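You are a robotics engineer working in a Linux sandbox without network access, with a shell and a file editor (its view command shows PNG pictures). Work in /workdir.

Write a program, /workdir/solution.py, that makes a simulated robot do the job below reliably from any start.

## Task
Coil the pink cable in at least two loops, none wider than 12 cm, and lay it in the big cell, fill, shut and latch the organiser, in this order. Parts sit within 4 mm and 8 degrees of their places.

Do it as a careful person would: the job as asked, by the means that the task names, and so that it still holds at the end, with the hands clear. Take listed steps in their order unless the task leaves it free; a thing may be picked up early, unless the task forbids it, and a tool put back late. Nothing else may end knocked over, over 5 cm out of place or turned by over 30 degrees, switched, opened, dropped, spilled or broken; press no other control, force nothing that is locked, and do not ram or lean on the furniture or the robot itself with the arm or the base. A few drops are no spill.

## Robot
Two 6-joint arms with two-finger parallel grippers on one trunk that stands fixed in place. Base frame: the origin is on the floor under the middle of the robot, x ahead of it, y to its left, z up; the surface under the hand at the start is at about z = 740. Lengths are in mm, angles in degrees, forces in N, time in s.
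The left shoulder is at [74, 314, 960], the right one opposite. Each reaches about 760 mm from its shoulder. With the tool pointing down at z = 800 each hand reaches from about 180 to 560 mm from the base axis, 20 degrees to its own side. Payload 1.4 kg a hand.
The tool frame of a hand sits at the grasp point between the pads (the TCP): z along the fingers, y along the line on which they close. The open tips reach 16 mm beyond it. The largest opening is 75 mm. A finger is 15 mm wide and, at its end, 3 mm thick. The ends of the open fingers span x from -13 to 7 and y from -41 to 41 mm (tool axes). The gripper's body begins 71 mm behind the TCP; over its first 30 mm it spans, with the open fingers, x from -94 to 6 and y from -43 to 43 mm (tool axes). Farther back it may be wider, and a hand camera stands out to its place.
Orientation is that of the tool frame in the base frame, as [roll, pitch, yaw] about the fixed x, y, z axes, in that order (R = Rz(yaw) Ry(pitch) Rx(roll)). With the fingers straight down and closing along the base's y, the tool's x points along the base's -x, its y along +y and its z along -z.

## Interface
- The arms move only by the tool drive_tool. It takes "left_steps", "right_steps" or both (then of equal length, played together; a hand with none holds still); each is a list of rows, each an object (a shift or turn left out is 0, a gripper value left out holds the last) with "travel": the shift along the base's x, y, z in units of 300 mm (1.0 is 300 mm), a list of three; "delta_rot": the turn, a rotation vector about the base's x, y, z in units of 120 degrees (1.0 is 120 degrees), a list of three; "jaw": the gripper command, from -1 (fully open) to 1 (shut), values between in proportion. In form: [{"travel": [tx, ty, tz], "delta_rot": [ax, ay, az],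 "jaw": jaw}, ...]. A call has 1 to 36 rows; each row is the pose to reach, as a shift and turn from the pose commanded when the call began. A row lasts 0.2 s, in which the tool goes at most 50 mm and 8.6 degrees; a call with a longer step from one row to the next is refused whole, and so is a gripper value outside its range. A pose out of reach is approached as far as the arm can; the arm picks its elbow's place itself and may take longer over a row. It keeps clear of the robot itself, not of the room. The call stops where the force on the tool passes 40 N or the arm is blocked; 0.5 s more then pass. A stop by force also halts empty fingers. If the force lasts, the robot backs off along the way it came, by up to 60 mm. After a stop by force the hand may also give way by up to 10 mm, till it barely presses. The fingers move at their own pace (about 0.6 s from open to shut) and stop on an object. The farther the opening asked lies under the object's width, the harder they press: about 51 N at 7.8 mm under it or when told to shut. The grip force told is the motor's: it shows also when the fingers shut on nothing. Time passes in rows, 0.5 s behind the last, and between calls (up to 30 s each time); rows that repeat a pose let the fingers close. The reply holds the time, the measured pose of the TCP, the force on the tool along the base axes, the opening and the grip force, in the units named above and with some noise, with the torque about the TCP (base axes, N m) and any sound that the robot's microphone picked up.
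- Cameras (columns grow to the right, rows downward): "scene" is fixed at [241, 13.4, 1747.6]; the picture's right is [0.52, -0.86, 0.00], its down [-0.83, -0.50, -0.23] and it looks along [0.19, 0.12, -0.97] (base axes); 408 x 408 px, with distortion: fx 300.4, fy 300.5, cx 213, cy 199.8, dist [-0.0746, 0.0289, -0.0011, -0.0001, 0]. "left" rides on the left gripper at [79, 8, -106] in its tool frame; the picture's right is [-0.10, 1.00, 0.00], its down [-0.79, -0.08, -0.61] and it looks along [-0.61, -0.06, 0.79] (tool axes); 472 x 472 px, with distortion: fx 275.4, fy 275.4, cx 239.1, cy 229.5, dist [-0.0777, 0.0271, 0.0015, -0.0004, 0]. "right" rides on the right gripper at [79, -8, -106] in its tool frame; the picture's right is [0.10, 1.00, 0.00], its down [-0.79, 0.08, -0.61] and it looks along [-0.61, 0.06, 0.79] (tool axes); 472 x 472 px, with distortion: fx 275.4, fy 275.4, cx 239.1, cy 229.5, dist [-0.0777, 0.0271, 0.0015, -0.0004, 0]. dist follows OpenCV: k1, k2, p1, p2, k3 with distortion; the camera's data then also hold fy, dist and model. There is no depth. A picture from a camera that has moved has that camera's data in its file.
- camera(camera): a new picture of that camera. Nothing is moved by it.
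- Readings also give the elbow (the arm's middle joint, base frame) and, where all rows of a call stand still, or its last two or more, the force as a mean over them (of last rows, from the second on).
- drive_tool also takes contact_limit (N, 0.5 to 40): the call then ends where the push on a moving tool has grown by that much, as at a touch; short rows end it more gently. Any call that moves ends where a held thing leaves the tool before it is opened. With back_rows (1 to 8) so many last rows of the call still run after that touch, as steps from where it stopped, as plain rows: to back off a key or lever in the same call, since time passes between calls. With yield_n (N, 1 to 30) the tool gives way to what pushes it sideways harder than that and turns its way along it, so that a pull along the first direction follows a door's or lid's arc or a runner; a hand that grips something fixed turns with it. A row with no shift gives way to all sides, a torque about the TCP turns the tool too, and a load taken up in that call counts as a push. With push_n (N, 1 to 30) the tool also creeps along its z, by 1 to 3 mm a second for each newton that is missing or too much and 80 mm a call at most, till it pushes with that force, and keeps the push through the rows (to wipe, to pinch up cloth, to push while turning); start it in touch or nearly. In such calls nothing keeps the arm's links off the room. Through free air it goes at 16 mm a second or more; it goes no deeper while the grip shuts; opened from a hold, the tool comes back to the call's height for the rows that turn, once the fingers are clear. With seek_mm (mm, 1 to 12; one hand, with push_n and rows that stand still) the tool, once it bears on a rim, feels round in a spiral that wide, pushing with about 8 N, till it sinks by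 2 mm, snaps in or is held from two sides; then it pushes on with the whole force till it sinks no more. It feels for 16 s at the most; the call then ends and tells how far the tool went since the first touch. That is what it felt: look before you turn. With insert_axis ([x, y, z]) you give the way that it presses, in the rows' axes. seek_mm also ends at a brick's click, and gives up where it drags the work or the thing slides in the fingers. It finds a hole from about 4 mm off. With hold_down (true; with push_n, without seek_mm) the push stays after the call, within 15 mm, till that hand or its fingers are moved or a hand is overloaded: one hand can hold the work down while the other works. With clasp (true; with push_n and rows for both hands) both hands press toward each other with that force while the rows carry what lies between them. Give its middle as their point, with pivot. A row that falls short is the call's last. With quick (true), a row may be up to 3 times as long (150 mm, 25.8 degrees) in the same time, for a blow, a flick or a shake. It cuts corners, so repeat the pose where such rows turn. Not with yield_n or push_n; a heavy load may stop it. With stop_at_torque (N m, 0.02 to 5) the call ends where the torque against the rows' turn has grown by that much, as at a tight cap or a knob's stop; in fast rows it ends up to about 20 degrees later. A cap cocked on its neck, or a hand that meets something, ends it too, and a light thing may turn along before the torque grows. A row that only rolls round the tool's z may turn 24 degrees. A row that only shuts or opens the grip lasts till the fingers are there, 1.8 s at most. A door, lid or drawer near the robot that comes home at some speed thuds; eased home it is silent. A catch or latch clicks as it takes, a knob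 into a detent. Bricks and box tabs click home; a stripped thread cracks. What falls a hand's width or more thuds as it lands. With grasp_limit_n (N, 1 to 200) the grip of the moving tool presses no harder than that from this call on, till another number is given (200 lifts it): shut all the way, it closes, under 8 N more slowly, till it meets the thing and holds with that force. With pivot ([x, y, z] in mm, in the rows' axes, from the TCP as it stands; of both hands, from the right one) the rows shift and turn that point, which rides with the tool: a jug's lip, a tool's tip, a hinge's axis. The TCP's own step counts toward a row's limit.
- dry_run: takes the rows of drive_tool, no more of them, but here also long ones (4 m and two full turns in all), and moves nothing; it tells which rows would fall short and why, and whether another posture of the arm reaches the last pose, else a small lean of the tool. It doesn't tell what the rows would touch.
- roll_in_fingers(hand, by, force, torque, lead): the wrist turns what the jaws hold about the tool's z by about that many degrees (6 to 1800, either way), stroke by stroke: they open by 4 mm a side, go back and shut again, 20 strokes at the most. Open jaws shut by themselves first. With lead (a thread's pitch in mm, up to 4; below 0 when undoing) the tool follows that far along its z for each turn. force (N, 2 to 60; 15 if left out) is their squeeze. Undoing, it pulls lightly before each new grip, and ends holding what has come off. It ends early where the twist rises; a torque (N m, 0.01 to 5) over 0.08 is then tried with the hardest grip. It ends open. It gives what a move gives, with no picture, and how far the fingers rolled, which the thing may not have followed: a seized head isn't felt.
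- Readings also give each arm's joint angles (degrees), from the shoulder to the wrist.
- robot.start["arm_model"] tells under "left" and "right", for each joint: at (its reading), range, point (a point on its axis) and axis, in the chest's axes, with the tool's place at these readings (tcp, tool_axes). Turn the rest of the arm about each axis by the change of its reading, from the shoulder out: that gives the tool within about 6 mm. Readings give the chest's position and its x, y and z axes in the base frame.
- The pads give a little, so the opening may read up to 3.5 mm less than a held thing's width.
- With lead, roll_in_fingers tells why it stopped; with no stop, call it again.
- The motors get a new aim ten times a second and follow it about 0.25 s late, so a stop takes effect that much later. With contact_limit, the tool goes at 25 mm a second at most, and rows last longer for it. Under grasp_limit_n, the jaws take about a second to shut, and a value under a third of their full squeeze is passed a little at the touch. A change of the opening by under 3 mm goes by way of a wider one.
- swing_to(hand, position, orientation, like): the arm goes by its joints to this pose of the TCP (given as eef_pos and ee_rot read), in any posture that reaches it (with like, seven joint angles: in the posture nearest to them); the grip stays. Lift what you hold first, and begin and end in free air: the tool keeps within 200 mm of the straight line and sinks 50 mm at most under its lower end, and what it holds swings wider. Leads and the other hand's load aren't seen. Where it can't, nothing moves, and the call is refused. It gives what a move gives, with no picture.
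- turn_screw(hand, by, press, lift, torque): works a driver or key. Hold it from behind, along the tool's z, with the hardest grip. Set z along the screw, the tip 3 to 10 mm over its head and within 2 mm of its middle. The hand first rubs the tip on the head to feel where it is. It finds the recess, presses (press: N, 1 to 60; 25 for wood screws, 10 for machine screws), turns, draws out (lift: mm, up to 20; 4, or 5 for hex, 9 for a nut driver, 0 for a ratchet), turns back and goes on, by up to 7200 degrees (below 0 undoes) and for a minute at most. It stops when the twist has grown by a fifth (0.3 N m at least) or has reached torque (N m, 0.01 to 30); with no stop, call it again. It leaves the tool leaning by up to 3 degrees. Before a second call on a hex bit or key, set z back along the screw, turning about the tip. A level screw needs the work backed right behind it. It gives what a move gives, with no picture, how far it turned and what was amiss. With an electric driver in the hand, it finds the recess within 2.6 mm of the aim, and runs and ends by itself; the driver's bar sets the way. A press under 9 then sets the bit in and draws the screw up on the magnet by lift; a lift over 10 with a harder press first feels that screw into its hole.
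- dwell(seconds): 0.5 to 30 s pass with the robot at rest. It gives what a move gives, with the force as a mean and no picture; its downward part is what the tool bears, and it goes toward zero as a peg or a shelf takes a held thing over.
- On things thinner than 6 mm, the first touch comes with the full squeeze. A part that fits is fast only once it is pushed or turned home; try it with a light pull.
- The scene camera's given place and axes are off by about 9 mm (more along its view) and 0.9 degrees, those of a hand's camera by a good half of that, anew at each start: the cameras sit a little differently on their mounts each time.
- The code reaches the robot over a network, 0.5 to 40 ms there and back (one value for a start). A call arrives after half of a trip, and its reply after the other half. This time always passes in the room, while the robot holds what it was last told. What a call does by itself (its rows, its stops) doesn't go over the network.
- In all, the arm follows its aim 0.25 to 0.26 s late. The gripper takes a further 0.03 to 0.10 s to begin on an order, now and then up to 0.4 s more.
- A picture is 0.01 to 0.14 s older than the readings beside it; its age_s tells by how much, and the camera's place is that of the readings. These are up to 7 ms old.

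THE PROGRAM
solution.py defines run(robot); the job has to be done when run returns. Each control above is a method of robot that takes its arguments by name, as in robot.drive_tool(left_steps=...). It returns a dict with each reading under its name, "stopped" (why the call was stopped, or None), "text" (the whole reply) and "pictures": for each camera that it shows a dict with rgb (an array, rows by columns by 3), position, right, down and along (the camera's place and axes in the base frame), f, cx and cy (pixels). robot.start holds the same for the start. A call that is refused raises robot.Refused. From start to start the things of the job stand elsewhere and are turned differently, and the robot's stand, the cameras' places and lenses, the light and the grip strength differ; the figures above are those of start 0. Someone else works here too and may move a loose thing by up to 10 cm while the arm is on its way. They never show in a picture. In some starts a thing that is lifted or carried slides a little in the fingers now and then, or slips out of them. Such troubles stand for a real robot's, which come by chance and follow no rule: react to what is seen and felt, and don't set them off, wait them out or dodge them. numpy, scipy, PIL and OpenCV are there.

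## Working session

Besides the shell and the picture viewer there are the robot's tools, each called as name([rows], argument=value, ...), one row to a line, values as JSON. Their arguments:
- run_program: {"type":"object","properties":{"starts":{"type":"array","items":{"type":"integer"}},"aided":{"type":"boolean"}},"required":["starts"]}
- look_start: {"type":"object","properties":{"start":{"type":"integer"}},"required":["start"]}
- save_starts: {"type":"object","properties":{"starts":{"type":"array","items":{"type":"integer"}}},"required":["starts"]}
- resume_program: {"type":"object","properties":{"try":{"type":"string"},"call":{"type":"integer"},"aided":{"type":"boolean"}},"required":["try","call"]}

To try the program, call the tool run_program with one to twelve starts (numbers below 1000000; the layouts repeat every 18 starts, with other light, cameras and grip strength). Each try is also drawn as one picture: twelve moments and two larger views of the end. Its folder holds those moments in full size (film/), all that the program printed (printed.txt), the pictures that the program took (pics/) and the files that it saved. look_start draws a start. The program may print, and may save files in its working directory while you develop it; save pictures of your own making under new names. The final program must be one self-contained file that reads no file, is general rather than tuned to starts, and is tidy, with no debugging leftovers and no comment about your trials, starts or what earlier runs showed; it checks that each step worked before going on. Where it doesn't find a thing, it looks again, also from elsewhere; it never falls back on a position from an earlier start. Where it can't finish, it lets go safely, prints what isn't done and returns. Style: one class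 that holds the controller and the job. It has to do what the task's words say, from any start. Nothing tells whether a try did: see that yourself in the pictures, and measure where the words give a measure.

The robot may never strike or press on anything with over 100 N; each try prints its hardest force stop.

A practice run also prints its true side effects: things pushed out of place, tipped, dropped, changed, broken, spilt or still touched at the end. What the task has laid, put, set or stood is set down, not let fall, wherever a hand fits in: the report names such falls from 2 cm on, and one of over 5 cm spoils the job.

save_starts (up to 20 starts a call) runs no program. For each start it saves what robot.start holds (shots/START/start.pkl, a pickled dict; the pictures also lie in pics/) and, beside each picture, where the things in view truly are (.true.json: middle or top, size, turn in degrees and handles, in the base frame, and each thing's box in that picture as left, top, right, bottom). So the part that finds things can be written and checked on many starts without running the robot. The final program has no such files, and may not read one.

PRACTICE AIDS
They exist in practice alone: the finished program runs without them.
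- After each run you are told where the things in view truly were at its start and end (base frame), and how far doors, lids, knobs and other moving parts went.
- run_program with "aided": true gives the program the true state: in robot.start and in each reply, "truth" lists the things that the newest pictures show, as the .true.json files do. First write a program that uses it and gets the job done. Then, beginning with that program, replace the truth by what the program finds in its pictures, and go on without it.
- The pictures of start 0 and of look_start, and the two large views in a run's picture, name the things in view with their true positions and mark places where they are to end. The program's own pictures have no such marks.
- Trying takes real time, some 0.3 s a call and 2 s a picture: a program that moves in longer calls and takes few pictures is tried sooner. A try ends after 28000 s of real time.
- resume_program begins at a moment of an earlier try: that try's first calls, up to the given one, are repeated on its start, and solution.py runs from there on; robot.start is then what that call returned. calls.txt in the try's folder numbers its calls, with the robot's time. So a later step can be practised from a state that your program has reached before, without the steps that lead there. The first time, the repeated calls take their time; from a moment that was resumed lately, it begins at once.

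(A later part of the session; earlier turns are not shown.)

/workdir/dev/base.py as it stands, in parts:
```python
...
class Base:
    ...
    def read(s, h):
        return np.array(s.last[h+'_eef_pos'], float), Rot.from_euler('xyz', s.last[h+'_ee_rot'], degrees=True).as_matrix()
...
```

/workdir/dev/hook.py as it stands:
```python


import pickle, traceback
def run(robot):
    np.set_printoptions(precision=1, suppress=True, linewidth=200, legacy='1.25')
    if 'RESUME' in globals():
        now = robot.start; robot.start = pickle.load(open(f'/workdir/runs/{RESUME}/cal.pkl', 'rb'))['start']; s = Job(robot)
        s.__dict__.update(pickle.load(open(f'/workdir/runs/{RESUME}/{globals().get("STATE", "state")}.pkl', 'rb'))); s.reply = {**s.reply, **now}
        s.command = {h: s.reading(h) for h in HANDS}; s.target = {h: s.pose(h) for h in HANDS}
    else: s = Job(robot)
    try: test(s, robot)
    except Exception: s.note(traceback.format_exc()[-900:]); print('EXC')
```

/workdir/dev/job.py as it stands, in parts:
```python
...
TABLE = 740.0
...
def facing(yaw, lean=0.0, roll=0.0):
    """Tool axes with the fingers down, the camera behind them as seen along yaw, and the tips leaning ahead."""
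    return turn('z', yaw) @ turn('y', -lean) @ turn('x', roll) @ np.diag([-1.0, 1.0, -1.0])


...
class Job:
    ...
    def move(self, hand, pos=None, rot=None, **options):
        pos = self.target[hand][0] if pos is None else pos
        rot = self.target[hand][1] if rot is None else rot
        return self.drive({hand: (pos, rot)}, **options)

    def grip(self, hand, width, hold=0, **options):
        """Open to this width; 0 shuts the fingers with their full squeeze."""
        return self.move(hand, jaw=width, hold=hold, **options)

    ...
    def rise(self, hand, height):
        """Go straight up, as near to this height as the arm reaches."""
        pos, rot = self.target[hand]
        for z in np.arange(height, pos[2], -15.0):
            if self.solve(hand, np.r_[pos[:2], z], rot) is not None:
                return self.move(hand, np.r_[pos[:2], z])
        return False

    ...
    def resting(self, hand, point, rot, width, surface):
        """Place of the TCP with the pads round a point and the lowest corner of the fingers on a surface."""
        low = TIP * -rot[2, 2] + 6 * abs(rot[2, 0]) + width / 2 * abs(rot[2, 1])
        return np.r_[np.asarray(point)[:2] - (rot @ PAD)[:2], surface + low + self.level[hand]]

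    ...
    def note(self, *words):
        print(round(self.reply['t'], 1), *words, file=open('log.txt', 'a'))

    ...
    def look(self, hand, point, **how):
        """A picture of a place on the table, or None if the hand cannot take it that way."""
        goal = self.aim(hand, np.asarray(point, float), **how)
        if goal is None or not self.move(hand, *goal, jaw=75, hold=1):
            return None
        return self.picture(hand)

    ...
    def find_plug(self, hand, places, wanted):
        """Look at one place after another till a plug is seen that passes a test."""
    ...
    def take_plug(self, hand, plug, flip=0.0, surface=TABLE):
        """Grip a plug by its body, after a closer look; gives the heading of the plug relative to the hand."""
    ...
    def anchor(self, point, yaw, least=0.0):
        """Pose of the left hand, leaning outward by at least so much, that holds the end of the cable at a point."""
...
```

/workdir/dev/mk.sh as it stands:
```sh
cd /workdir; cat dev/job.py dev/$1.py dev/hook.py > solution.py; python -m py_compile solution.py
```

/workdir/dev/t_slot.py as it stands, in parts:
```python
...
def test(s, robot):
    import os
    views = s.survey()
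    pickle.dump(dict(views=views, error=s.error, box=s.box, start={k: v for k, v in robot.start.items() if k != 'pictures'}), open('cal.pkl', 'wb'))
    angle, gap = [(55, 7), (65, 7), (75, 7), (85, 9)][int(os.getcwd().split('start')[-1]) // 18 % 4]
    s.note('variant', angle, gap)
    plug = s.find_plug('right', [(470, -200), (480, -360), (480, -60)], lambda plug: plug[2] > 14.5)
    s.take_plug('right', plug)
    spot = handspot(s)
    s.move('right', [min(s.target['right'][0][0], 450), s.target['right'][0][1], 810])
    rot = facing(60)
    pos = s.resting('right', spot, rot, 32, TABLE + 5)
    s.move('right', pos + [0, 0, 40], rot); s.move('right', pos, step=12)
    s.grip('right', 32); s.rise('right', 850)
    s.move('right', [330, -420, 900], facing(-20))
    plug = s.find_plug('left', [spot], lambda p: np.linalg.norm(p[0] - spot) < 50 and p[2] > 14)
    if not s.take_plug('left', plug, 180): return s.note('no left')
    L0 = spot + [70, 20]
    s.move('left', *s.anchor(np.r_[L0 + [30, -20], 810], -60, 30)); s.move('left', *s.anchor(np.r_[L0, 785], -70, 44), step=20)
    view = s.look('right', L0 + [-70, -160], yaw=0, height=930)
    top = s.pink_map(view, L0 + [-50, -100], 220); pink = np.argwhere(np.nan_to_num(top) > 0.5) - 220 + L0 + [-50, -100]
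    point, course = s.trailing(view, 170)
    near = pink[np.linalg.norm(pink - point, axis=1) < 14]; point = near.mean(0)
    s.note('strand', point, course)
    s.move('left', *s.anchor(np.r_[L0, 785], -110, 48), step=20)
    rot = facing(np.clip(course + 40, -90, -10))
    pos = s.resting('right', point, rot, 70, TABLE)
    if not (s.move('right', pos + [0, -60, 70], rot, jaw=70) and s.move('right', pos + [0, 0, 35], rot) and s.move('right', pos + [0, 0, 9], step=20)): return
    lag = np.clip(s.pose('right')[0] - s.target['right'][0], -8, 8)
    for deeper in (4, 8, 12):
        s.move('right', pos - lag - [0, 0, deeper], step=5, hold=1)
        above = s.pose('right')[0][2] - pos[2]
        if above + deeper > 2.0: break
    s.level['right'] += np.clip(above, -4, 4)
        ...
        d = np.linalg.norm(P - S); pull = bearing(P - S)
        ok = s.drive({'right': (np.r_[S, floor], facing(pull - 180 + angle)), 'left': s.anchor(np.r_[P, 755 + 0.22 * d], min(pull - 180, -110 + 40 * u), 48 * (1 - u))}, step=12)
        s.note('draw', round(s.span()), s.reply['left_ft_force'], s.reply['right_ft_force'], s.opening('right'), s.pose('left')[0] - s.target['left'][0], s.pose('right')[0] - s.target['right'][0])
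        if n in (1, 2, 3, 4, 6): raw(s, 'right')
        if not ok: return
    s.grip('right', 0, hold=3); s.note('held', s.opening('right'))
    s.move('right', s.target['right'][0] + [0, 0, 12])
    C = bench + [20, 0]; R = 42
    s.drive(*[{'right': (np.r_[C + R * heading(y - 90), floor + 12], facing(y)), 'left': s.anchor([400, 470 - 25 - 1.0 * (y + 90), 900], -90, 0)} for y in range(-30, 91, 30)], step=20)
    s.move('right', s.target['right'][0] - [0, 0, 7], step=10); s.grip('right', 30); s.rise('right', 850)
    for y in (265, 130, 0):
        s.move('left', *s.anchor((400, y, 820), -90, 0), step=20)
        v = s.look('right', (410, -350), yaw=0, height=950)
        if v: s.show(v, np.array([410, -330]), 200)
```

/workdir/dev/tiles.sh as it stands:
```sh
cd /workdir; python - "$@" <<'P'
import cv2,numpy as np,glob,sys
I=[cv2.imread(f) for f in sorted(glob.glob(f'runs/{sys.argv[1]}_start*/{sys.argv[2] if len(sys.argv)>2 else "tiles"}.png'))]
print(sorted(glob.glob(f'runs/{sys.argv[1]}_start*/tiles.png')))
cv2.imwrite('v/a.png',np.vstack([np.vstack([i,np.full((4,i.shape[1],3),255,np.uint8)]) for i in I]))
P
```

run_program(starts=[13,31,49,67], aided=true)

```text
start 13: the program ran to its end; ended at 80 s after 59 calls; force stops 0; side effects: guest lead a is still touched; picture: runs/031_start13/film.png
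truly, at the start (base frame, mm): pink cable middle [277.0, -136.0, 742.0]; big cell top [363.0, 90.0, 742.0], turned -100.0 degrees; guest cable organiser middle [366.0, 123.0, 753.0], turned -100.0 degrees; strapped white cable middle [410.0, 183.0, 752.0], turned -100.0 degrees; strapped white cable middle [439.0, 411.0, 750.0], turned 117.0 degrees; small pink plug middle [364.0, -117.0, 743.0], turned -127.0 degrees; wide pink plug middle [401.0, -70.0, 744.0], turned -127.0 degrees; organiser lid middle [497.0, 101.0, 751.0], turned to 188.4 degrees (shut 0.0, open 200.0)
truly, at the end (base frame, mm): pink cable middle [291.0, -158.0, 747.0]; big cell top [363.0, 90.0, 742.0], turned -100.0 degrees; guest cable organiser middle [366.0, 123.0, 753.0], turned -100.0 degrees; strapped white cable middle [410.0, 183.0, 752.0], turned -100.0 degrees; strapped white cable middle [439.0, 411.0, 750.0], turned 117.0 degrees; wide pink plug middle [441.0, -24.0, 780.0], turned -9.0 degrees; small pink plug middle [364.0, -117.0, 743.0], turned -127.0 degrees; organiser lid middle [497.0, 101.0, 751.0], turned to 188.4 degrees (shut 0.0, open 200.0); leaflet middle [719.0, 193.0, 873.0], turned -75.0 degrees
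truly, parts that move: organiser lid turns from 0 (shut) to 200 (open) degrees: 188.4 at the start, 188.4 to 188.4 on the way, 188.4 at the end; right organiser latch turns from 0 (shut) to 110 (open) degrees: 88 at the start, 88 to 88 on the way, 88 at the end; left organiser latch turns from 0 (shut) to 110 (open) degrees: 88 at the start, 88 to 88 on the way, 88 at the end
EXC

start 31: the program ran to its end; ended at 81 s after 59 calls; force stops 0; side effects: guest lead a is still touched; picture: runs/031_start31/film.png
truly, at the start (base frame, mm): pink cable middle [277.0, -136.0, 742.0]; big cell top [363.0, 90.0, 742.0], turned -100.0 degrees; guest cable organiser middle [366.0, 123.0, 753.0], turned -100.0 degrees; strapped white cable middle [410.0, 183.0, 752.0], turned -100.0 degrees; strapped white cable middle [439.0, 411.0, 750.0], turned 117.0 degrees; small pink plug middle [364.0, -117.0, 743.0], turned -127.0 degrees; wide pink plug middle [401.0, -70.0, 744.0], turned -127.0 degrees; organiser lid middle [497.0, 101.0, 751.0], turned to 188.4 degrees (shut 0.0, open 200.0); leaflet middle [719.0, 193.0, 873.0], turned -75.0 degrees
truly, at the end (base frame, mm): pink cable middle [291.0, -158.0, 747.0]; big cell top [363.0, 90.0, 742.0], turned -100.0 degrees; guest cable organiser middle [366.0, 123.0, 753.0], turned -100.0 degrees; strapped white cable middle [410.0, 183.0, 752.0], turned -100.0 degrees; strapped white cable middle [439.0, 411.0, 750.0], turned 117.0 degrees; wide pink plug middle [440.0, -25.0, 784.0], turned -11.0 degrees; small pink plug middle [364.0, -117.0, 743.0], turned -127.0 degrees; organiser lid middle [497.0, 101.0, 751.0], turned to 188.4 degrees (shut 0.0, open 200.0); leaflet middle [719.0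, 193.0, 873.0], turned -75.0 degrees
truly, parts that move: organiser lid turns from 0 (shut) to 200 (open) degrees: 188.4 at the start, 188.4 to 188.4 on the way, 188.4 at the end; left organiser latch turns from 0 (shut) to 110 (open) degrees: 88 at the start, 88 to 88 on the way, 88 at the end; right organiser latch turns from 0 (shut) to 110 (open) degrees: 88 at the start, 88 to 88 on the way, 88 at the end
EXC

start 49: the program ran to its end; ended at 78 s after 58 calls; force stops 0; side effects: guest lead a is still touched; picture: runs/031_start49/film.png
truly, at the start (base frame, mm): pink cable middle [277.0, -136.0, 742.0]; big cell top [363.0, 90.0, 742.0], turned -100.0 degrees; guest cable organiser middle [366.0, 123.0, 753.0], turned -100.0 degrees; strapped white cable middle [410.0, 183.0, 752.0], turned -100.0 degrees; strapped white cable middle [439.0, 411.0, 750.0], turned 117.0 degrees; small pink plug middle [364.0, -117.0, 743.0], turned -127.0 degrees; wide pink plug middle [401.0, -70.0, 744.0], turned -127.0 degrees; organiser lid middle [497.0, 101.0, 751.0], turned to 188.4 degrees (shut 0.0, open 200.0)
truly, at the end (base frame, mm): pink cable middle [289.0, -156.0, 746.0]; big cell top [363.0, 90.0, 742.0], turned -100.0 degrees; guest cable organiser middle [366.0, 123.0, 753.0], turned -100.0 degrees; strapped white cable middle [410.0, 183.0, 752.0], turned -100.0 degrees; strapped white cable middle [439.0, 411.0, 750.0], turned 117.0 degrees; wide pink plug middle [441.0, -17.0, 779.0], turned -19.0 degrees; small pink plug middle [364.0, -117.0, 743.0], turned -127.0 degrees; organiser lid middle [497.0, 101.0, 751.0], turned to 188.4 degrees (shut 0.0, open 200.0); leaflet middle [719.0, 193.0, 873.0], turned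 -75.0 degrees
truly, parts that move: organiser lid turns from 0 (shut) to 200 (open) degrees: 188.4 at the start, 188.4 to 188.4 on the way, 188.4 at the end; right organiser latch turns from 0 (shut) to 110 (open) degrees: 88 at the start, 88 to 88 on the way, 88 at the end; left organiser latch turns from 0 (shut) to 110 (open) degrees: 88 at the start, 88 to 88 on the way, 88 at the end
EXC

start 67: the program ran to its end; ended at 57 s after 45 calls; force stops 0; side effects: none; picture: runs/031_start67/film.png
truly, at the start (base frame, mm): pink cable middle [277.0, -136.0, 742.0]; big cell top [362.0, 90.0, 742.0], turned -100.0 degrees; guest cable organiser middle [366.0, 123.0, 753.0], turned -100.0 degrees; strapped white cable middle [410.0, 183.0, 752.0], turned -100.0 degrees; strapped white cable middle [439.0, 412.0, 750.0], turned 117.0 degrees; small pink plug middle [364.0, -117.0, 743.0], turned -127.0 degrees; wide pink plug middle [401.0, -70.0, 744.0], turned -127.0 degrees; organiser lid middle [497.0, 101.0, 751.0], turned to 188.4 degrees (shut 0.0, open 200.0)
truly, at the end (base frame, mm): pink cable middle [270.0, -148.0, 742.0]; big cell top [362.0, 90.0, 742.0], turned -100.0 degrees; guest cable organiser middle [366.0, 123.0, 753.0], turned -100.0 degrees; strapped white cable middle [410.0, 183.0, 752.0], turned -100.0 degrees; strapped white cable middle [439.0, 412.0, 750.0], turned 117.0 degrees; small pink plug middle [364.0, -117.0, 743.0], turned -127.0 degrees; wide pink plug middle [397.0, -101.0, 744.0], turned -122.0 degrees; organiser lid middle [497.0, 101.0, 751.0], turned to 188.4 degrees (shut 0.0, open 200.0)
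truly, parts that move: organiser lid turns from 0 (shut) to 200 (open) degrees: 188.4 at the start, 188.4 to 188.4 on the way, 188.4 at the end; left organiser latch turns from 0 (shut) to 110 (open) degrees: 88 at the start, 88 to 88 on the way, 88 at the end; right organiser latch turns from 0 (shut) to 110 (open) degrees: 88 at the start, 88 to 88 on the way, 88 at the end
EXC
```

```bash
cd /workdir && sh dev/tiles.sh 031; for f in runs/031*/log.txt; do echo $f; tail -n +9 $f | cut -c1-200; done
```

```text
['runs/031_start13/tiles.png', 'runs/031_start31/tiles.png', 'runs/031_start49/tiles.png']
runs/031_start13/log.txt
78.4 strand [262.6 -73.3] -170.5041423602702
80.1 ll last):
  File "solution.py", line 731, in run
    try: test(s, robot)
         ~~~~^^^^^^^^^^
  File "solution.py", line 693, in test
    if not (s.move('right', pos + [0, -60, 70], rot, jaw=70) and s.move('right', pos + [0, 0, 35], rot) and s.move('right', pos + [0, 0, 9], step=20)): return
            ~~~~~~^^^^^^^^^^^^^^^^^^^^^^^^^^^^^^^^^^^^^^^^^^
  File "solution.py", line 224, in move
    return self.drive({hand: (pos, rot)}, **options)
           ~~~~~~~~~~^^^^^^^^^^^^^^^^^^^^^^^^^^^^^^^
  File "solution.py", line 196, in drive
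    paths = {hand: self.path(hand, last[hand], np.array(pos, float), rot, step, angle)
                   ~~~~~~~~~^^^^^^^^^^^^^^^^^^^^^^^^^^^^^^^^^^^^^^^^^^^^^^^^^^^^^^^^^^
  File "solution.py", line 180, in path
    raise self.Failed(f'the {hand} hand cannot reach {np.round(pos)}')
<run_path>.Job.Failed: the right hand cannot reach [ 263. -133.  825.]

runs/031_start31/log.txt
79.0 strand [263.3 -76.2] -171.8286928678043
80.7 ll last):
  File "solution.py", line 731, in run
    try: test(s, robot)
         ~~~~^^^^^^^^^^
  File "solution.py", line 693, in test
    if not (s.move('right', pos + [0, -60, 70], rot, jaw=70) and s.move('right', pos + [0, 0, 35], rot) and s.move('right', pos + [0, 0, 9], step=20)): return
            ~~~~~~^^^^^^^^^^^^^^^^^^^^^^^^^^^^^^^^^^^^^^^^^^
  File "solution.py", line 224, in move
    return self.drive({hand: (pos, rot)}, **options)
           ~~~~~~~~~~^^^^^^^^^^^^^^^^^^^^^^^^^^^^^^^
  File "solution.py", line 196, in drive
    paths = {hand: self.path(hand, last[hand], np.array(pos, float), rot, step, angle)
                   ~~~~~~~~~^^^^^^^^^^^^^^^^^^^^^^^^^^^^^^^^^^^^^^^^^^^^^^^^^^^^^^^^^^
  File "solution.py", line 180, in path
    raise self.Failed(f'the {hand} hand cannot reach {np.round(pos)}')
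<run_path>.Job.Failed: the right hand cannot reach [ 263. -136.  825.]

runs/031_start49/log.txt
76.2 strand [262.7 -68.2] -169.54638747120217
78.0 ll last):
  File "solution.py", line 731, in run
    try: test(s, robot)
         ~~~~^^^^^^^^^^
  File "solution.py", line 693, in test
    if not (s.move('right', pos + [0, -60, 70], rot, jaw=70) and s.move('right', pos + [0, 0, 35], rot) and s.move('right', pos + [0, 0, 9], step=20)): return
            ~~~~~~^^^^^^^^^^^^^^^^^^^^^^^^^^^^^^^^^^^^^^^^^^
  File "solution.py", line 224, in move
    return self.drive({hand: (pos, rot)}, **options)
           ~~~~~~~~~~^^^^^^^^^^^^^^^^^^^^^^^^^^^^^^^
  File "solution.py", line 196, in drive
    paths = {hand: self.path(hand, last[hand], np.array(pos, float), rot, step, angle)
                   ~~~~~~~~~^^^^^^^^^^^^^^^^^^^^^^^^^^^^^^^^^^^^^^^^^^^^^^^^^^^^^^^^^^
  File "solution.py", line 180, in path
    raise self.Failed(f'the {hand} hand cannot reach {np.round(pos)}')
<run_path>.Job.Failed: the right hand cannot reach [ 263. -128.  823.]

runs/031_start67/log.txt
         ~~~~^^^^^^^^^^
  File "solution.py", line 682, in test
    if not s.take_plug('left', plug, 180): return s.note('no left')
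           ~~~~~~~~~~~^^^^^^^^^^^^^^^^^^^
  File "solution.py", line 547, in take_plug
    point, pointing, width = plug
    ^^^^^^^^^^^^^^^^^^^^^^
TypeError: cannot unpack non-iterable NoneType object
```

View /workdir/v/a.png

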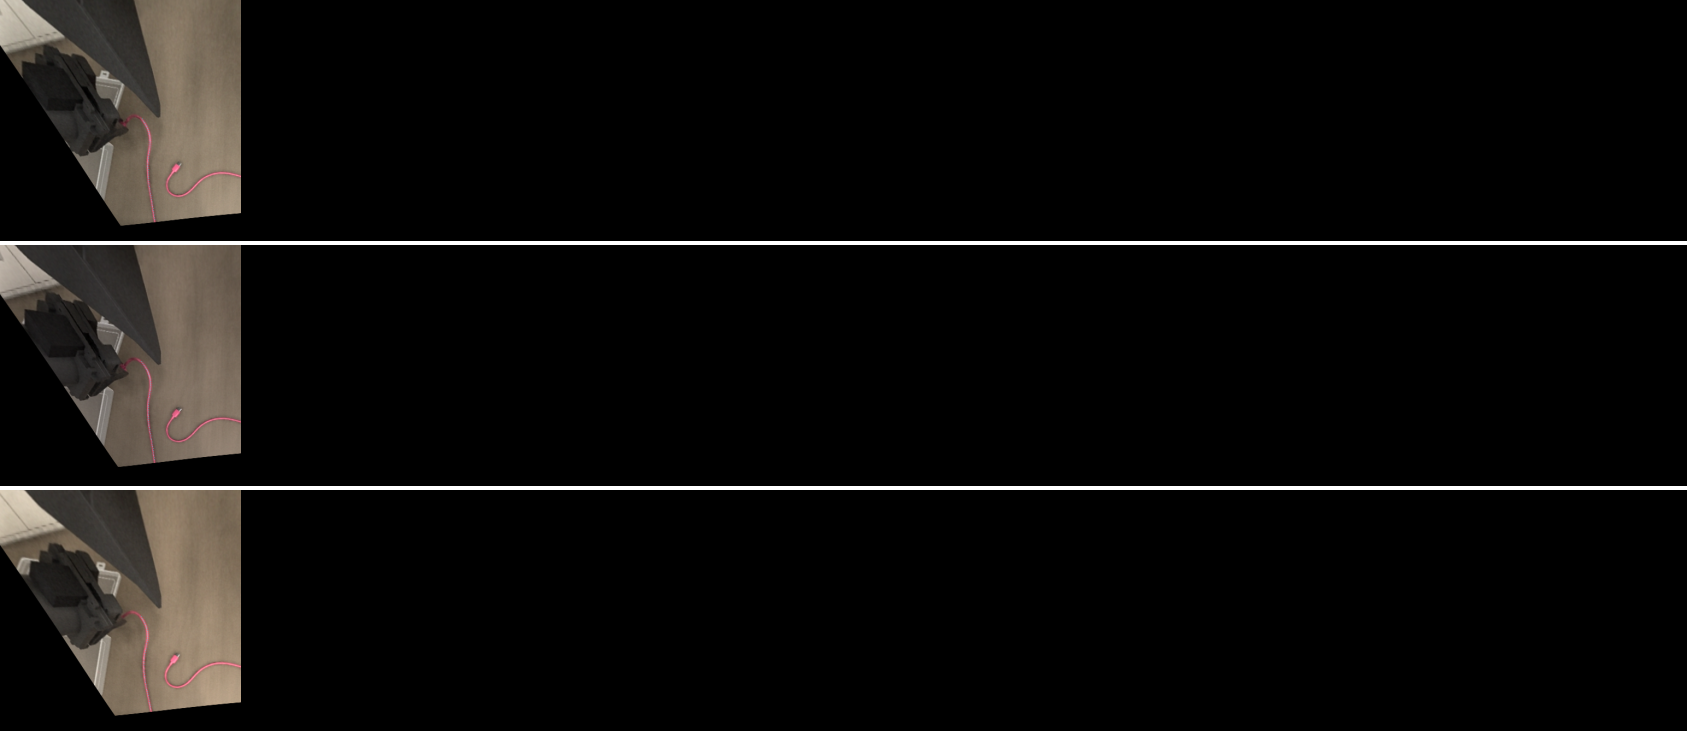

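```bash
cd /workdir && python - <<'P'
t=open('dev/t_slot.py').read()
a=t.index("    plug = s.find_plug('right'"); b=t.index("    view = s.look('right', L0")
t=t[:a]+'''    plug = s.find_plug('left', [(400, -90), (380, -130)], lambda p: p[2] < 13.5)
    if not s.take_plug('left', plug, 180): return s.note('no left')
    L0 = np.array([400., -50])
    s.move('left', *s.anchor(np.r_[L0, 800], -110, 30)); s.move('left', *s.anchor(np.r_[L0, 785], -110, 48), step=20)
'''+t[b:]
t=t.replace("    s.move('left', *s.anchor(np.r_[L0, 785], -110, 48), step=20)\n    rot = facing(np.clip(course + 40, -90, -10))","    rot = facing(np.clip(course + 40, -60, -10))")
t=t.replace("L0 + [-70, -160]","L0 + [-30, -150]")
open('dev/t_slot.py','w').write(t)
P
sed -n 15,60p dev/t_slot.py | cut -c1-170; sh dev/mk.sh t_slot
```

```text
def test(s, robot):
    import os
    views = s.survey()
    pickle.dump(dict(views=views, error=s.error, box=s.box, start={k: v for k, v in robot.start.items() if k != 'pictures'}), open('cal.pkl', 'wb'))
    angle, gap = [(55, 7), (65, 7), (75, 7), (85, 9)][int(os.getcwd().split('start')[-1]) // 18 % 4]
    s.note('variant', angle, gap)
    plug = s.find_plug('left', [(400, -90), (380, -130)], lambda p: p[2] < 13.5)
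    if not s.take_plug('left', plug, 180): return s.note('no left')
    L0 = np.array([400., -50])
    s.move('left', *s.anchor(np.r_[L0, 800], -110, 30)); s.move('left', *s.anchor(np.r_[L0, 785], -110, 48), step=20)
    view = s.look('right', L0 + [-30, -150], yaw=0, height=930)
    top = s.pink_map(view, L0 + [-50, -100], 220); pink = np.argwhere(np.nan_to_num(top) > 0.5) - 220 + L0 + [-50, -100]
    point, course = s.trailing(view, 170)
    near = pink[np.linalg.norm(pink - point, axis=1) < 14]; point = near.mean(0)
    s.note('strand', point, course)
    rot = facing(np.clip(course + 40, -60, -10))
    pos = s.resting('right', point, rot, 70, TABLE)
    if not (s.move('right', pos + [0, -60, 70], rot, jaw=70) and s.move('right', pos + [0, 0, 35], rot) and s.move('right', pos + [0, 0, 9], step=20)): return
    lag = np.clip(s.pose('right')[0] - s.target['right'][0], -8, 8)
    for deeper in (4, 8, 12):
        s.move('right', pos - lag - [0, 0, deeper], step=5, hold=1)
        above = s.pose('right')[0][2] - pos[2]
        if above + deeper > 2.0: break
    s.level['right'] += np.clip(above, -4, 4)
    s.grip('right', gap, hold=2)
    floor = s.target['right'][0][2] + 1
    s.note('slot', point, course, lag, above, deeper, floor); raw(s, 'right')
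    pickle.dump(dict(error=s.error, box=s.box, level=s.level), open('state.pkl', 'wb')); s.note('BOTH')
    bench = np.array([400., -400]); end = np.array([400., 470])
    for n, u in enumerate((0.03, 0.15, 0.3, 0.5, 0.7, 0.9, 1.0)):
        S = point + (bench - point) * min(1, 3 * u); P = L0 + (end - L0) * u
        d = np.linalg.norm(P - S); pull = bearing(P - S)
        ok = s.drive({'right': (np.r_[S, floor], facing(pull - 180 + angle)), 'left': s.anchor(np.r_[P, 755 + 0.22 * d], min(pull - 180, -110 + 40 * u), 48 * (1 - u))}, s
        s.note('draw', round(s.span()), s.reply['left_ft_force'], s.reply['right_ft_force'], s.opening('right'), s.pose('left')[0] - s.target['left'][0], s.pose('right')[
        if n in (1, 2, 3, 4, 6): raw(s, 'right')
        if not ok: return
    s.grip('right', 0, hold=3); s.note('held', s.opening('right'))
    s.move('right', s.target['right'][0] + [0, 0, 12])
    C = bench + [20, 0]; R = 42
    s.drive(*[{'right': (np.r_[C + R * heading(y - 90), floor + 12], facing(y)), 'left': s.anchor([400, 470 - 25 - 1.0 * (y + 90), 900], -90, 0)} for y in range(-30, 91, 
    s.move('right', s.target['right'][0] - [0, 0, 7], step=10); s.grip('right', 30); s.rise('right', 850)
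    for y in (265, 130, 0):
        s.move('left', *s.anchor((400, y, 820), -90, 0), step=20)
        v = s.look('right', (410, -350), yaw=0, height=950)
        if v: s.show(v, np.array([410, -330]), 200)
```

run_program(starts=[13,31,49,67], aided=true)

```text
start 13: the program ran to its end; ended at 42 s after 32 calls; force stops 0; side effects: none; picture: runs/032_start13/film.png
truly, at the start (base frame, mm): pink cable middle [277.0, -136.0, 742.0]; big cell top [363.0, 90.0, 742.0], turned -100.0 degrees; guest cable organiser middle [366.0, 123.0, 753.0], turned -100.0 degrees; strapped white cable middle [410.0, 183.0, 752.0], turned -100.0 degrees; strapped white cable middle [439.0, 411.0, 750.0], turned 117.0 degrees; small pink plug middle [364.0, -117.0, 743.0], turned -127.0 degrees; wide pink plug middle [401.0, -70.0, 744.0], turned -127.0 degrees; organiser lid middle [497.0, 101.0, 751.0], turned to 188.4 degrees (shut 0.0, open 200.0)
truly, at the end (base frame, mm): pink cable middle [277.0, -136.0, 742.0]; big cell top [363.0, 90.0, 742.0], turned -100.0 degrees; guest cable organiser middle [366.0, 123.0, 753.0], turned -100.0 degrees; strapped white cable middle [410.0, 183.0, 752.0], turned -100.0 degrees; strapped white cable middle [439.0, 411.0, 750.0], turned 117.0 degrees; wide pink plug middle [401.0, -70.0, 744.0], turned -127.0 degrees; small pink plug middle [364.0, -117.0, 743.0], turned -127.0 degrees; organiser lid middle [497.0, 101.0, 751.0], turned to 188.4 degrees (shut 0.0, open 200.0); right organiser latch middle [560.0, 33.0, 743.0], turned to 88.0 degrees (shut 0.0, open 110.0); left organiser latch middle [578.0, 143.0, 743.0], turned to 88.0 degrees (shut 0.0, open 110.0)
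truly, parts that move: organiser lid turns from 0 (shut) to 200 (open) degrees: 188.4 at the start, 188.4 to 188.4 on the way, 188.4 at the end; left organiser latch turns from 0 (shut) to 110 (open) degrees: 88 at the start, 88 to 88 on the way, 88 at the end; right organiser latch turns from 0 (shut) to 110 (open) degrees: 88 at the start, 88 to 88 on the way, 88 at the end

start 31: the program ran to its end; ended at 39 s after 30 calls; force stops 0; side effects: none; picture: runs/032_start31/film.png
truly, at the start (base frame, mm): pink cable middle [277.0, -136.0, 742.0]; big cell top [363.0, 90.0, 742.0], turned -100.0 degrees; guest cable organiser middle [366.0, 123.0, 753.0], turned -100.0 degrees; strapped white cable middle [410.0, 183.0, 752.0], turned -100.0 degrees; strapped white cable middle [439.0, 411.0, 750.0], turned 117.0 degrees; small pink plug middle [364.0, -117.0, 743.0], turned -127.0 degrees; wide pink plug middle [401.0, -70.0, 744.0], turned -127.0 degrees; organiser lid middle [497.0, 101.0, 751.0], turned to 188.4 degrees (shut 0.0, open 200.0); leaflet middle [719.0, 193.0, 873.0], turned -75.0 degrees
truly, at the end (base frame, mm): pink cable middle [277.0, -136.0, 742.0]; guest cable organiser middle [366.0, 123.0, 753.0], turned -100.0 degrees; strapped white cable middle [410.0, 183.0, 752.0], turned -100.0 degrees; strapped white cable middle [439.0, 411.0, 750.0], turned 117.0 degrees; wide pink plug middle [401.0, -70.0, 744.0], turned -127.0 degrees; small pink plug middle [364.0, -117.0, 743.0], turned -127.0 degrees; organiser lid middle [497.0, 101.0, 751.0], turned to 188.4 degrees (shut 0.0, open 200.0); left organiser latch middle [578.0, 143.0, 743.0], turned to 88.0 degrees (shut 0.0, open 110.0)
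truly, parts that move: organiser lid turns from 0 (shut) to 200 (open) degrees: 188.4 at the start, 188.4 to 188.4 on the way, 188.4 at the end; left organiser latch turns from 0 (shut) to 110 (open) degrees: 88 at the start, 88 to 88 on the way, 88 at the end; right organiser latch turns from 0 (shut) to 110 (open) degrees: 88 at the start, 88 to 88 on the way, 88 at the end

start 49: the program ran to its end; ended at 38 s after 30 calls; force stops 0; side effects: none; picture: runs/032_start49/film.png
truly, at the start (base frame, mm): pink cable middle [277.0, -136.0, 742.0]; big cell top [363.0, 90.0, 742.0], turned -100.0 degrees; guest cable organiser middle [366.0, 123.0, 753.0], turned -100.0 degrees; strapped white cable middle [410.0, 183.0, 752.0], turned -100.0 degrees; strapped white cable middle [439.0, 411.0, 750.0], turned 117.0 degrees; small pink plug middle [364.0, -117.0, 743.0], turned -127.0 degrees; wide pink plug middle [401.0, -70.0, 744.0], turned -127.0 degrees; organiser lid middle [497.0, 101.0, 751.0], turned to 188.4 degrees (shut 0.0, open 200.0)
truly, at the end (base frame, mm): pink cable middle [277.0, -136.0, 742.0]; guest cable organiser middle [366.0, 123.0, 753.0], turned -100.0 degrees; strapped white cable middle [410.0, 183.0, 752.0], turned -100.0 degrees; strapped white cable middle [439.0, 411.0, 750.0], turned 117.0 degrees; wide pink plug middle [401.0, -70.0, 744.0], turned -127.0 degrees; small pink plug middle [364.0, -117.0, 743.0], turned -127.0 degrees; organiser lid middle [497.0, 101.0, 751.0], turned to 188.4 degrees (shut 0.0, open 200.0); right organiser latch middle [560.0, 33.0, 743.0], turned to 88.0 degrees (shut 0.0, open 110.0)
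truly, parts that move: organiser lid turns from 0 (shut) to 200 (open) degrees: 188.4 at the start, 188.4 to 188.4 on the way, 188.4 at the end; right organiser latch turns from 0 (shut) to 110 (open) degrees: 88 at the start, 88 to 88 on the way, 88 at the end; left organiser latch turns from 0 (shut) to 110 (open) degrees: 88 at the start, 88 to 88 on the way, 88 at the end

start 67: the program ran to its end; ended at 38 s after 30 calls; force stops 0; side effects: none; picture: runs/032_start67/film.png
truly, at the start (base frame, mm): pink cable middle [277.0, -136.0, 742.0]; big cell top [362.0, 90.0, 742.0], turned -100.0 degrees; guest cable organiser middle [366.0, 123.0, 753.0], turned -100.0 degrees; strapped white cable middle [410.0, 183.0, 752.0], turned -100.0 degrees; strapped white cable middle [439.0, 412.0, 750.0], turned 117.0 degrees; small pink plug middle [364.0, -117.0, 743.0], turned -127.0 degrees; wide pink plug middle [401.0, -70.0, 744.0], turned -127.0 degrees; organiser lid middle [497.0, 101.0, 751.0], turned to 188.4 degrees (shut 0.0, open 200.0)
truly, at the end (base frame, mm): pink cable middle [277.0, -136.0, 742.0]; big cell top [362.0, 90.0, 742.0], turned -100.0 degrees; guest cable organiser middle [366.0, 123.0, 753.0], turned -100.0 degrees; strapped white cable middle [410.0, 183.0, 752.0], turned -100.0 degrees; strapped white cable middle [439.0, 412.0, 750.0], turned 117.0 degrees; wide pink plug middle [401.0, -70.0, 744.0], turned -127.0 degrees; small pink plug middle [364.0, -117.0, 743.0], turned -127.0 degrees; organiser lid middle [497.0, 101.0, 751.0], turned to 188.4 degrees (shut 0.0, open 200.0); right organiser latch middle [560.0, 33.0, 743.0], turned to 88.0 degrees (shut 0.0, open 110.0)
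truly, parts that move: organiser lid turns from 0 (shut) to 200 (open) degrees: 188.4 at the start, 188.4 to 188.4 on the way, 188.4 at the end; right organiser latch turns from 0 (shut) to 110 (open) degrees: 88 at the start, 88 to 88 on the way, 88 at the end; left organiser latch turns from 0 (shut) to 110 (open) degrees: 88 at the start, 88 to 88 on the way, 88 at the end
```

```bash
cd /workdir && sh dev/tiles.sh 032; for f in runs/032*/log.txt; do echo $f; tail -n +5 $f | cut -c1-200 | grep -v '^ '; done
```

```text
[]
runs/032_start13/log.txt
runs/032_start31/log.txt
runs/032_start49/log.txt
runs/032_start67/log.txt
Traceback (most recent call last):
  File "<stdin>", line 4, in <module>
    return _nx.concatenate(arrs, 0, dtype=dtype, casting=casting)
           ~~~~~~~~~~~~~~~^^^^^^^^^^^^^^^^^^^^^^^^^^^^^^^^^^^^^^^
ValueError: need at least one array to concatenate
```

View /workdir/v/a.png

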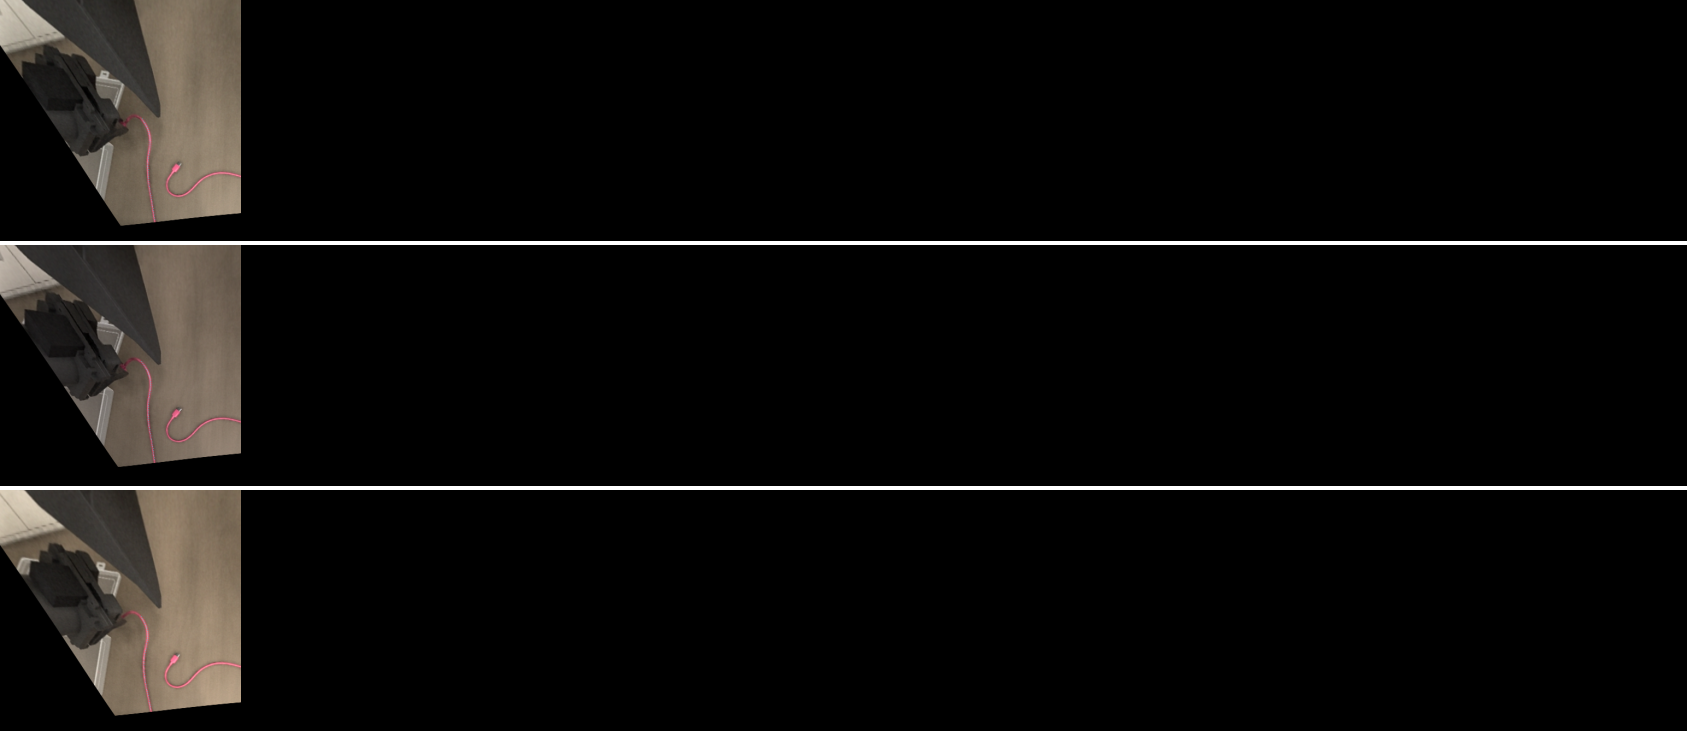

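```bash
cd /workdir && python - <<'P'
t=open('dev/t_slot.py').read()
a=t.index("    plug = s.find_plug('left'"); b=t.index("    view = s.look('right', L0")
t=t[:a]+'''    plug = s.find_plug('right', [(420, -200), (480, -360), (480, -60)], lambda p: p[2] < 13.5)
    s.take_plug('right', plug)
    spot = np.array([340., -60]); rot = facing(110)
    pos = s.resting('right', spot, rot, 32, TABLE + 4)
    s.move('right', pos + [0, 0, 40], rot); s.move('right', pos, step=12)
    s.grip('right', 32); s.rise('right', 850)
    s.move('right', [330, -420, 900], facing(-20))
    plug = s.find_plug('left', [spot, spot + [30, 0]], lambda p: np.linalg.norm(p[0] - spot) < 70 and p[2] < 13.5)
    s.note(plug)
    if not s.take_plug('left', plug, 180): return s.note('no left')
    L0 = np.array([390., -50])
    s.move('left', *s.anchor(np.r_[L0, 800], -110, 30)); s.move('left', *s.anchor(np.r_[L0, 785], -110, 48), step=20)
'''+t[b:]
open('dev/t_slot.py','w').write(t)
P
sh dev/mk.sh t_slot; rm v/a.png
```

```text
(no output)
```

run_program(starts=[31,49], aided=true)

```text
start 31: the program ran to its end; ended at 87 s after 64 calls; force stops 0; side effects: guest lead c is still touched; guest lead is still touched; guest lead c does not stay where it was left; picture: runs/033_start31/film.png
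truly, at the start (base frame, mm): pink cable middle [277.0, -136.0, 742.0]; big cell top [363.0, 90.0, 742.0], turned -100.0 degrees; guest cable organiser middle [366.0, 123.0, 753.0], turned -100.0 degrees; strapped white cable middle [410.0, 183.0, 752.0], turned -100.0 degrees; strapped white cable middle [439.0, 411.0, 750.0], turned 117.0 degrees; small pink plug middle [364.0, -117.0, 743.0], turned -127.0 degrees; wide pink plug middle [401.0, -70.0, 744.0], turned -127.0 degrees; organiser lid middle [497.0, 101.0, 751.0], turned to 188.4 degrees (shut 0.0, open 200.0); leaflet middle [719.0, 193.0, 873.0], turned -75.0 degrees
truly, at the end (base frame, mm): pink cable middle [319.0, -134.0, 755.0]; big cell top [363.0, 90.0, 742.0], turned -100.0 degrees; guest cable organiser middle [366.0, 123.0, 753.0], turned -100.0 degrees; strapped white cable middle [410.0, 183.0, 752.0], turned -100.0 degrees; strapped white cable middle [439.0, 411.0, 750.0], turned 117.0 degrees; small pink plug middle [387.0, -27.0, 833.0], turned -11.0 degrees; wide pink plug middle [401.0, -70.0, 744.0], turned -127.0 degrees; organiser lid middle [497.0, 101.0, 751.0], turned to 188.4 degrees (shut 0.0, open 200.0); leaflet middle [719.0, 193.0, 873.0], turned -75.0 degrees
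truly, parts that move: organiser lid turns from 0 (shut) to 200 (open) degrees: 188.4 at the start, 188.4 to 188.4 on the way, 188.4 at the end; left organiser latch turns from 0 (shut) to 110 (open) degrees: 88 at the start, 88 to 88 on the way, 88 at the end; right organiser latch turns from 0 (shut) to 110 (open) degrees: 88 at the start, 88 to 88 on the way, 88 at the end

start 49: the program ran to its end; ended at 90 s after 65 calls; force stops 0; side effects: guest lead c is still touched; guest lead is still touched; picture: runs/033_start49/film.png
truly, at the start (base frame, mm): pink cable middle [277.0, -136.0, 742.0]; big cell top [363.0, 90.0, 742.0], turned -100.0 degrees; guest cable organiser middle [366.0, 123.0, 753.0], turned -100.0 degrees; strapped white cable middle [410.0, 183.0, 752.0], turned -100.0 degrees; strapped white cable middle [439.0, 411.0, 750.0], turned 117.0 degrees; small pink plug middle [364.0, -117.0, 743.0], turned -127.0 degrees; wide pink plug middle [401.0, -70.0, 744.0], turned -127.0 degrees; organiser lid middle [497.0, 101.0, 751.0], turned to 188.4 degrees (shut 0.0, open 200.0)
truly, at the end (base frame, mm): pink cable middle [325.0, -137.0, 756.0]; guest cable organiser middle [366.0, 123.0, 753.0], turned -100.0 degrees; strapped white cable middle [410.0, 183.0, 752.0], turned -100.0 degrees; strapped white cable middle [439.0, 411.0, 750.0], turned 117.0 degrees; small pink plug middle [385.0, -28.0, 833.0], turned -12.0 degrees; wide pink plug middle [401.0, -70.0, 744.0], turned -127.0 degrees; organiser lid middle [497.0, 101.0, 751.0], turned to 188.4 degrees (shut 0.0, open 200.0); leaflet middle [719.0, 193.0, 873.0], turned -75.0 degrees
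truly, parts that move: organiser lid turns from 0 (shut) to 200 (open) degrees: 188.4 at the start, 188.4 to 188.4 on the way, 188.4 at the end; right organiser latch turns from 0 (shut) to 110 (open) degrees: 88 at the start, 88 to 88 on the way, 88 at the end; left organiser latch turns from 0 (shut) to 110 (open) degrees: 88 at the start, 88 to 88 on the way, 88 at the end
```

```bash
cd /workdir && sh dev/tiles.sh 033; for f in runs/033*/log.txt; do echo $f; tail -n +5 $f | cut -c1-200 | grep -v '^ '; done
```

```text
['runs/033_start31/tiles.png', 'runs/033_start49/tiles.png']
runs/033_start31/log.txt
45.3 held 9.8
60.5 (array([356.7, -82.9]), 18.52214433153296, 12.416407864998739)
64.5 plug left (array([356.7, -82.9]), 18.52214433153296, 12.416407864998739) [(array([392.1, -73.9]), -38.43188928477949, 15.492422502470642), (array([353.7, -82.6]), 19.482549741971134, 11.165525060
68.4 pinch left [354. -83.] 40 lag [-0.5 -3.8  7.2] err [-0.1 -1.2  2.5] 4 [-1.1, -0.8, 5.9]
69.8 held 9.8
76.0 strand [ 392.4 -224.1] -124.31543695086802
83.9 slot [ 392.4 -224.1] -124.31543695086802 [ 2.9 -0.3  4.6] 1.3837457171543974 4 746.5786668155787
83.9 BOTH
85.5 draw 209 [0.7, -2.0, -1.0] [-3.5, 0.6, 5.4] 6.1 [-0.5 -2.5 -2.6] [-17.8   1.7   9. ]
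87.3 short: 62 ["left joints allow a turn about the tool's z of: [60.0, -180.0]", "right joints allow a turn about the tool's z of: [100.0, -140.0]"]
87.3 draw 233 [1.2, -14.0, -6.6] [-4.0, 13.0, 6.6] 7.2 [0. 0. 0.] [0. 0. 0.]
runs/033_start49/log.txt
44.7 held 9.9
60.0 (array([350.7, -69.9]), 38.00506723820267, 11.806248474865697)
63.6 plug left (array([350.7, -69.9]), 38.00506723820267, 11.806248474865697) [(array([347.3, -70.1]), 39.47696862778824, 11.649110640673518)]
67.2 pinch left [347. -70.] 40 lag [ 2.  -1.5  8. ] err [-0.1 -1.9  1.8] 4 [1.2, -0.1, 4.3]
68.6 held 9.9
74.5 strand [ 390.4 -224.4] -124.68997083807103
86.1 slot [ 390.4 -224.4] -124.68997083807103 [2.1 1.9 4.8] -0.10389495718720809 4 745.1369928189841
86.1 BOTH
87.9 draw 208 [0.3, -1.9, -1.7] [-2.4, 0.7, 3.9] 7.2 [-0.8 -3.6 -3.9] [-10.    2.3   7.5]
90.2 short: 63 ["left joints allow a turn about the tool's z of: [60.0, -180.0]", "right joints allow a turn about the tool's z of: [110.0, -130.0]"]
90.2 draw 232 [1.3, -13.9, -5.7] [-3.3, 12.5, 6.3] 7.5 [0. 0. 0.] [0. 0. 0.]
```

View /workdir/v/a.png

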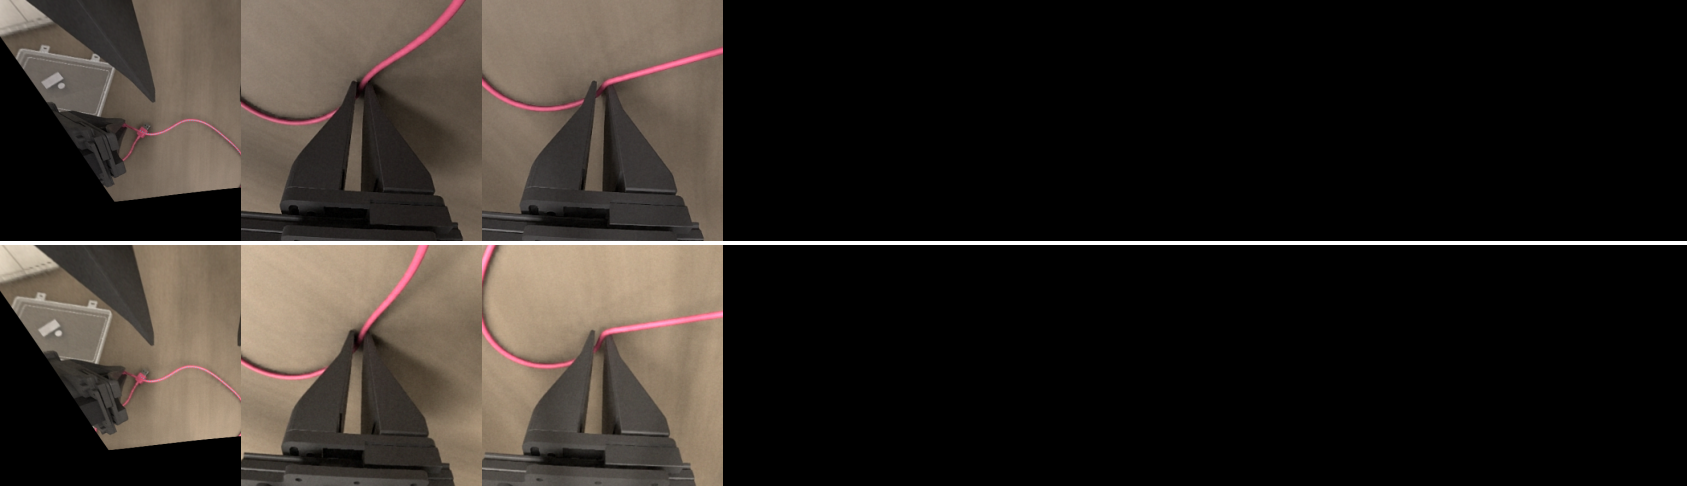

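```bash
cd /workdir
python - <<'P'
t=open('dev/t_slot.py').read()
t=t.replace("[(55, 7), (65, 7), (75, 7), (85, 9)]","[(105, 20), (120, 20), (120, 28), (135, 28)]")
t=t.replace("""    for n, u in enumerate((0.03,""","""    s.move('right', np.r_[point, floor + 2], facing(-90 + angle - 25))
    for n, u in enumerate((0.03,""")
t=t.replace("s.grip('right', 0, hold=3); s.note('held'","s.move('right', rot=facing(-60)); s.grip('right', 0, hold=3); s.note('held'")
t=t.replace("range(-30, 91, 30)","range(-60, 91, 30)")
open('dev/t_slot.py','w').write(t)
P
sh dev/mk.sh t_slot; rm v/a.png
```

```text
(no output)
```

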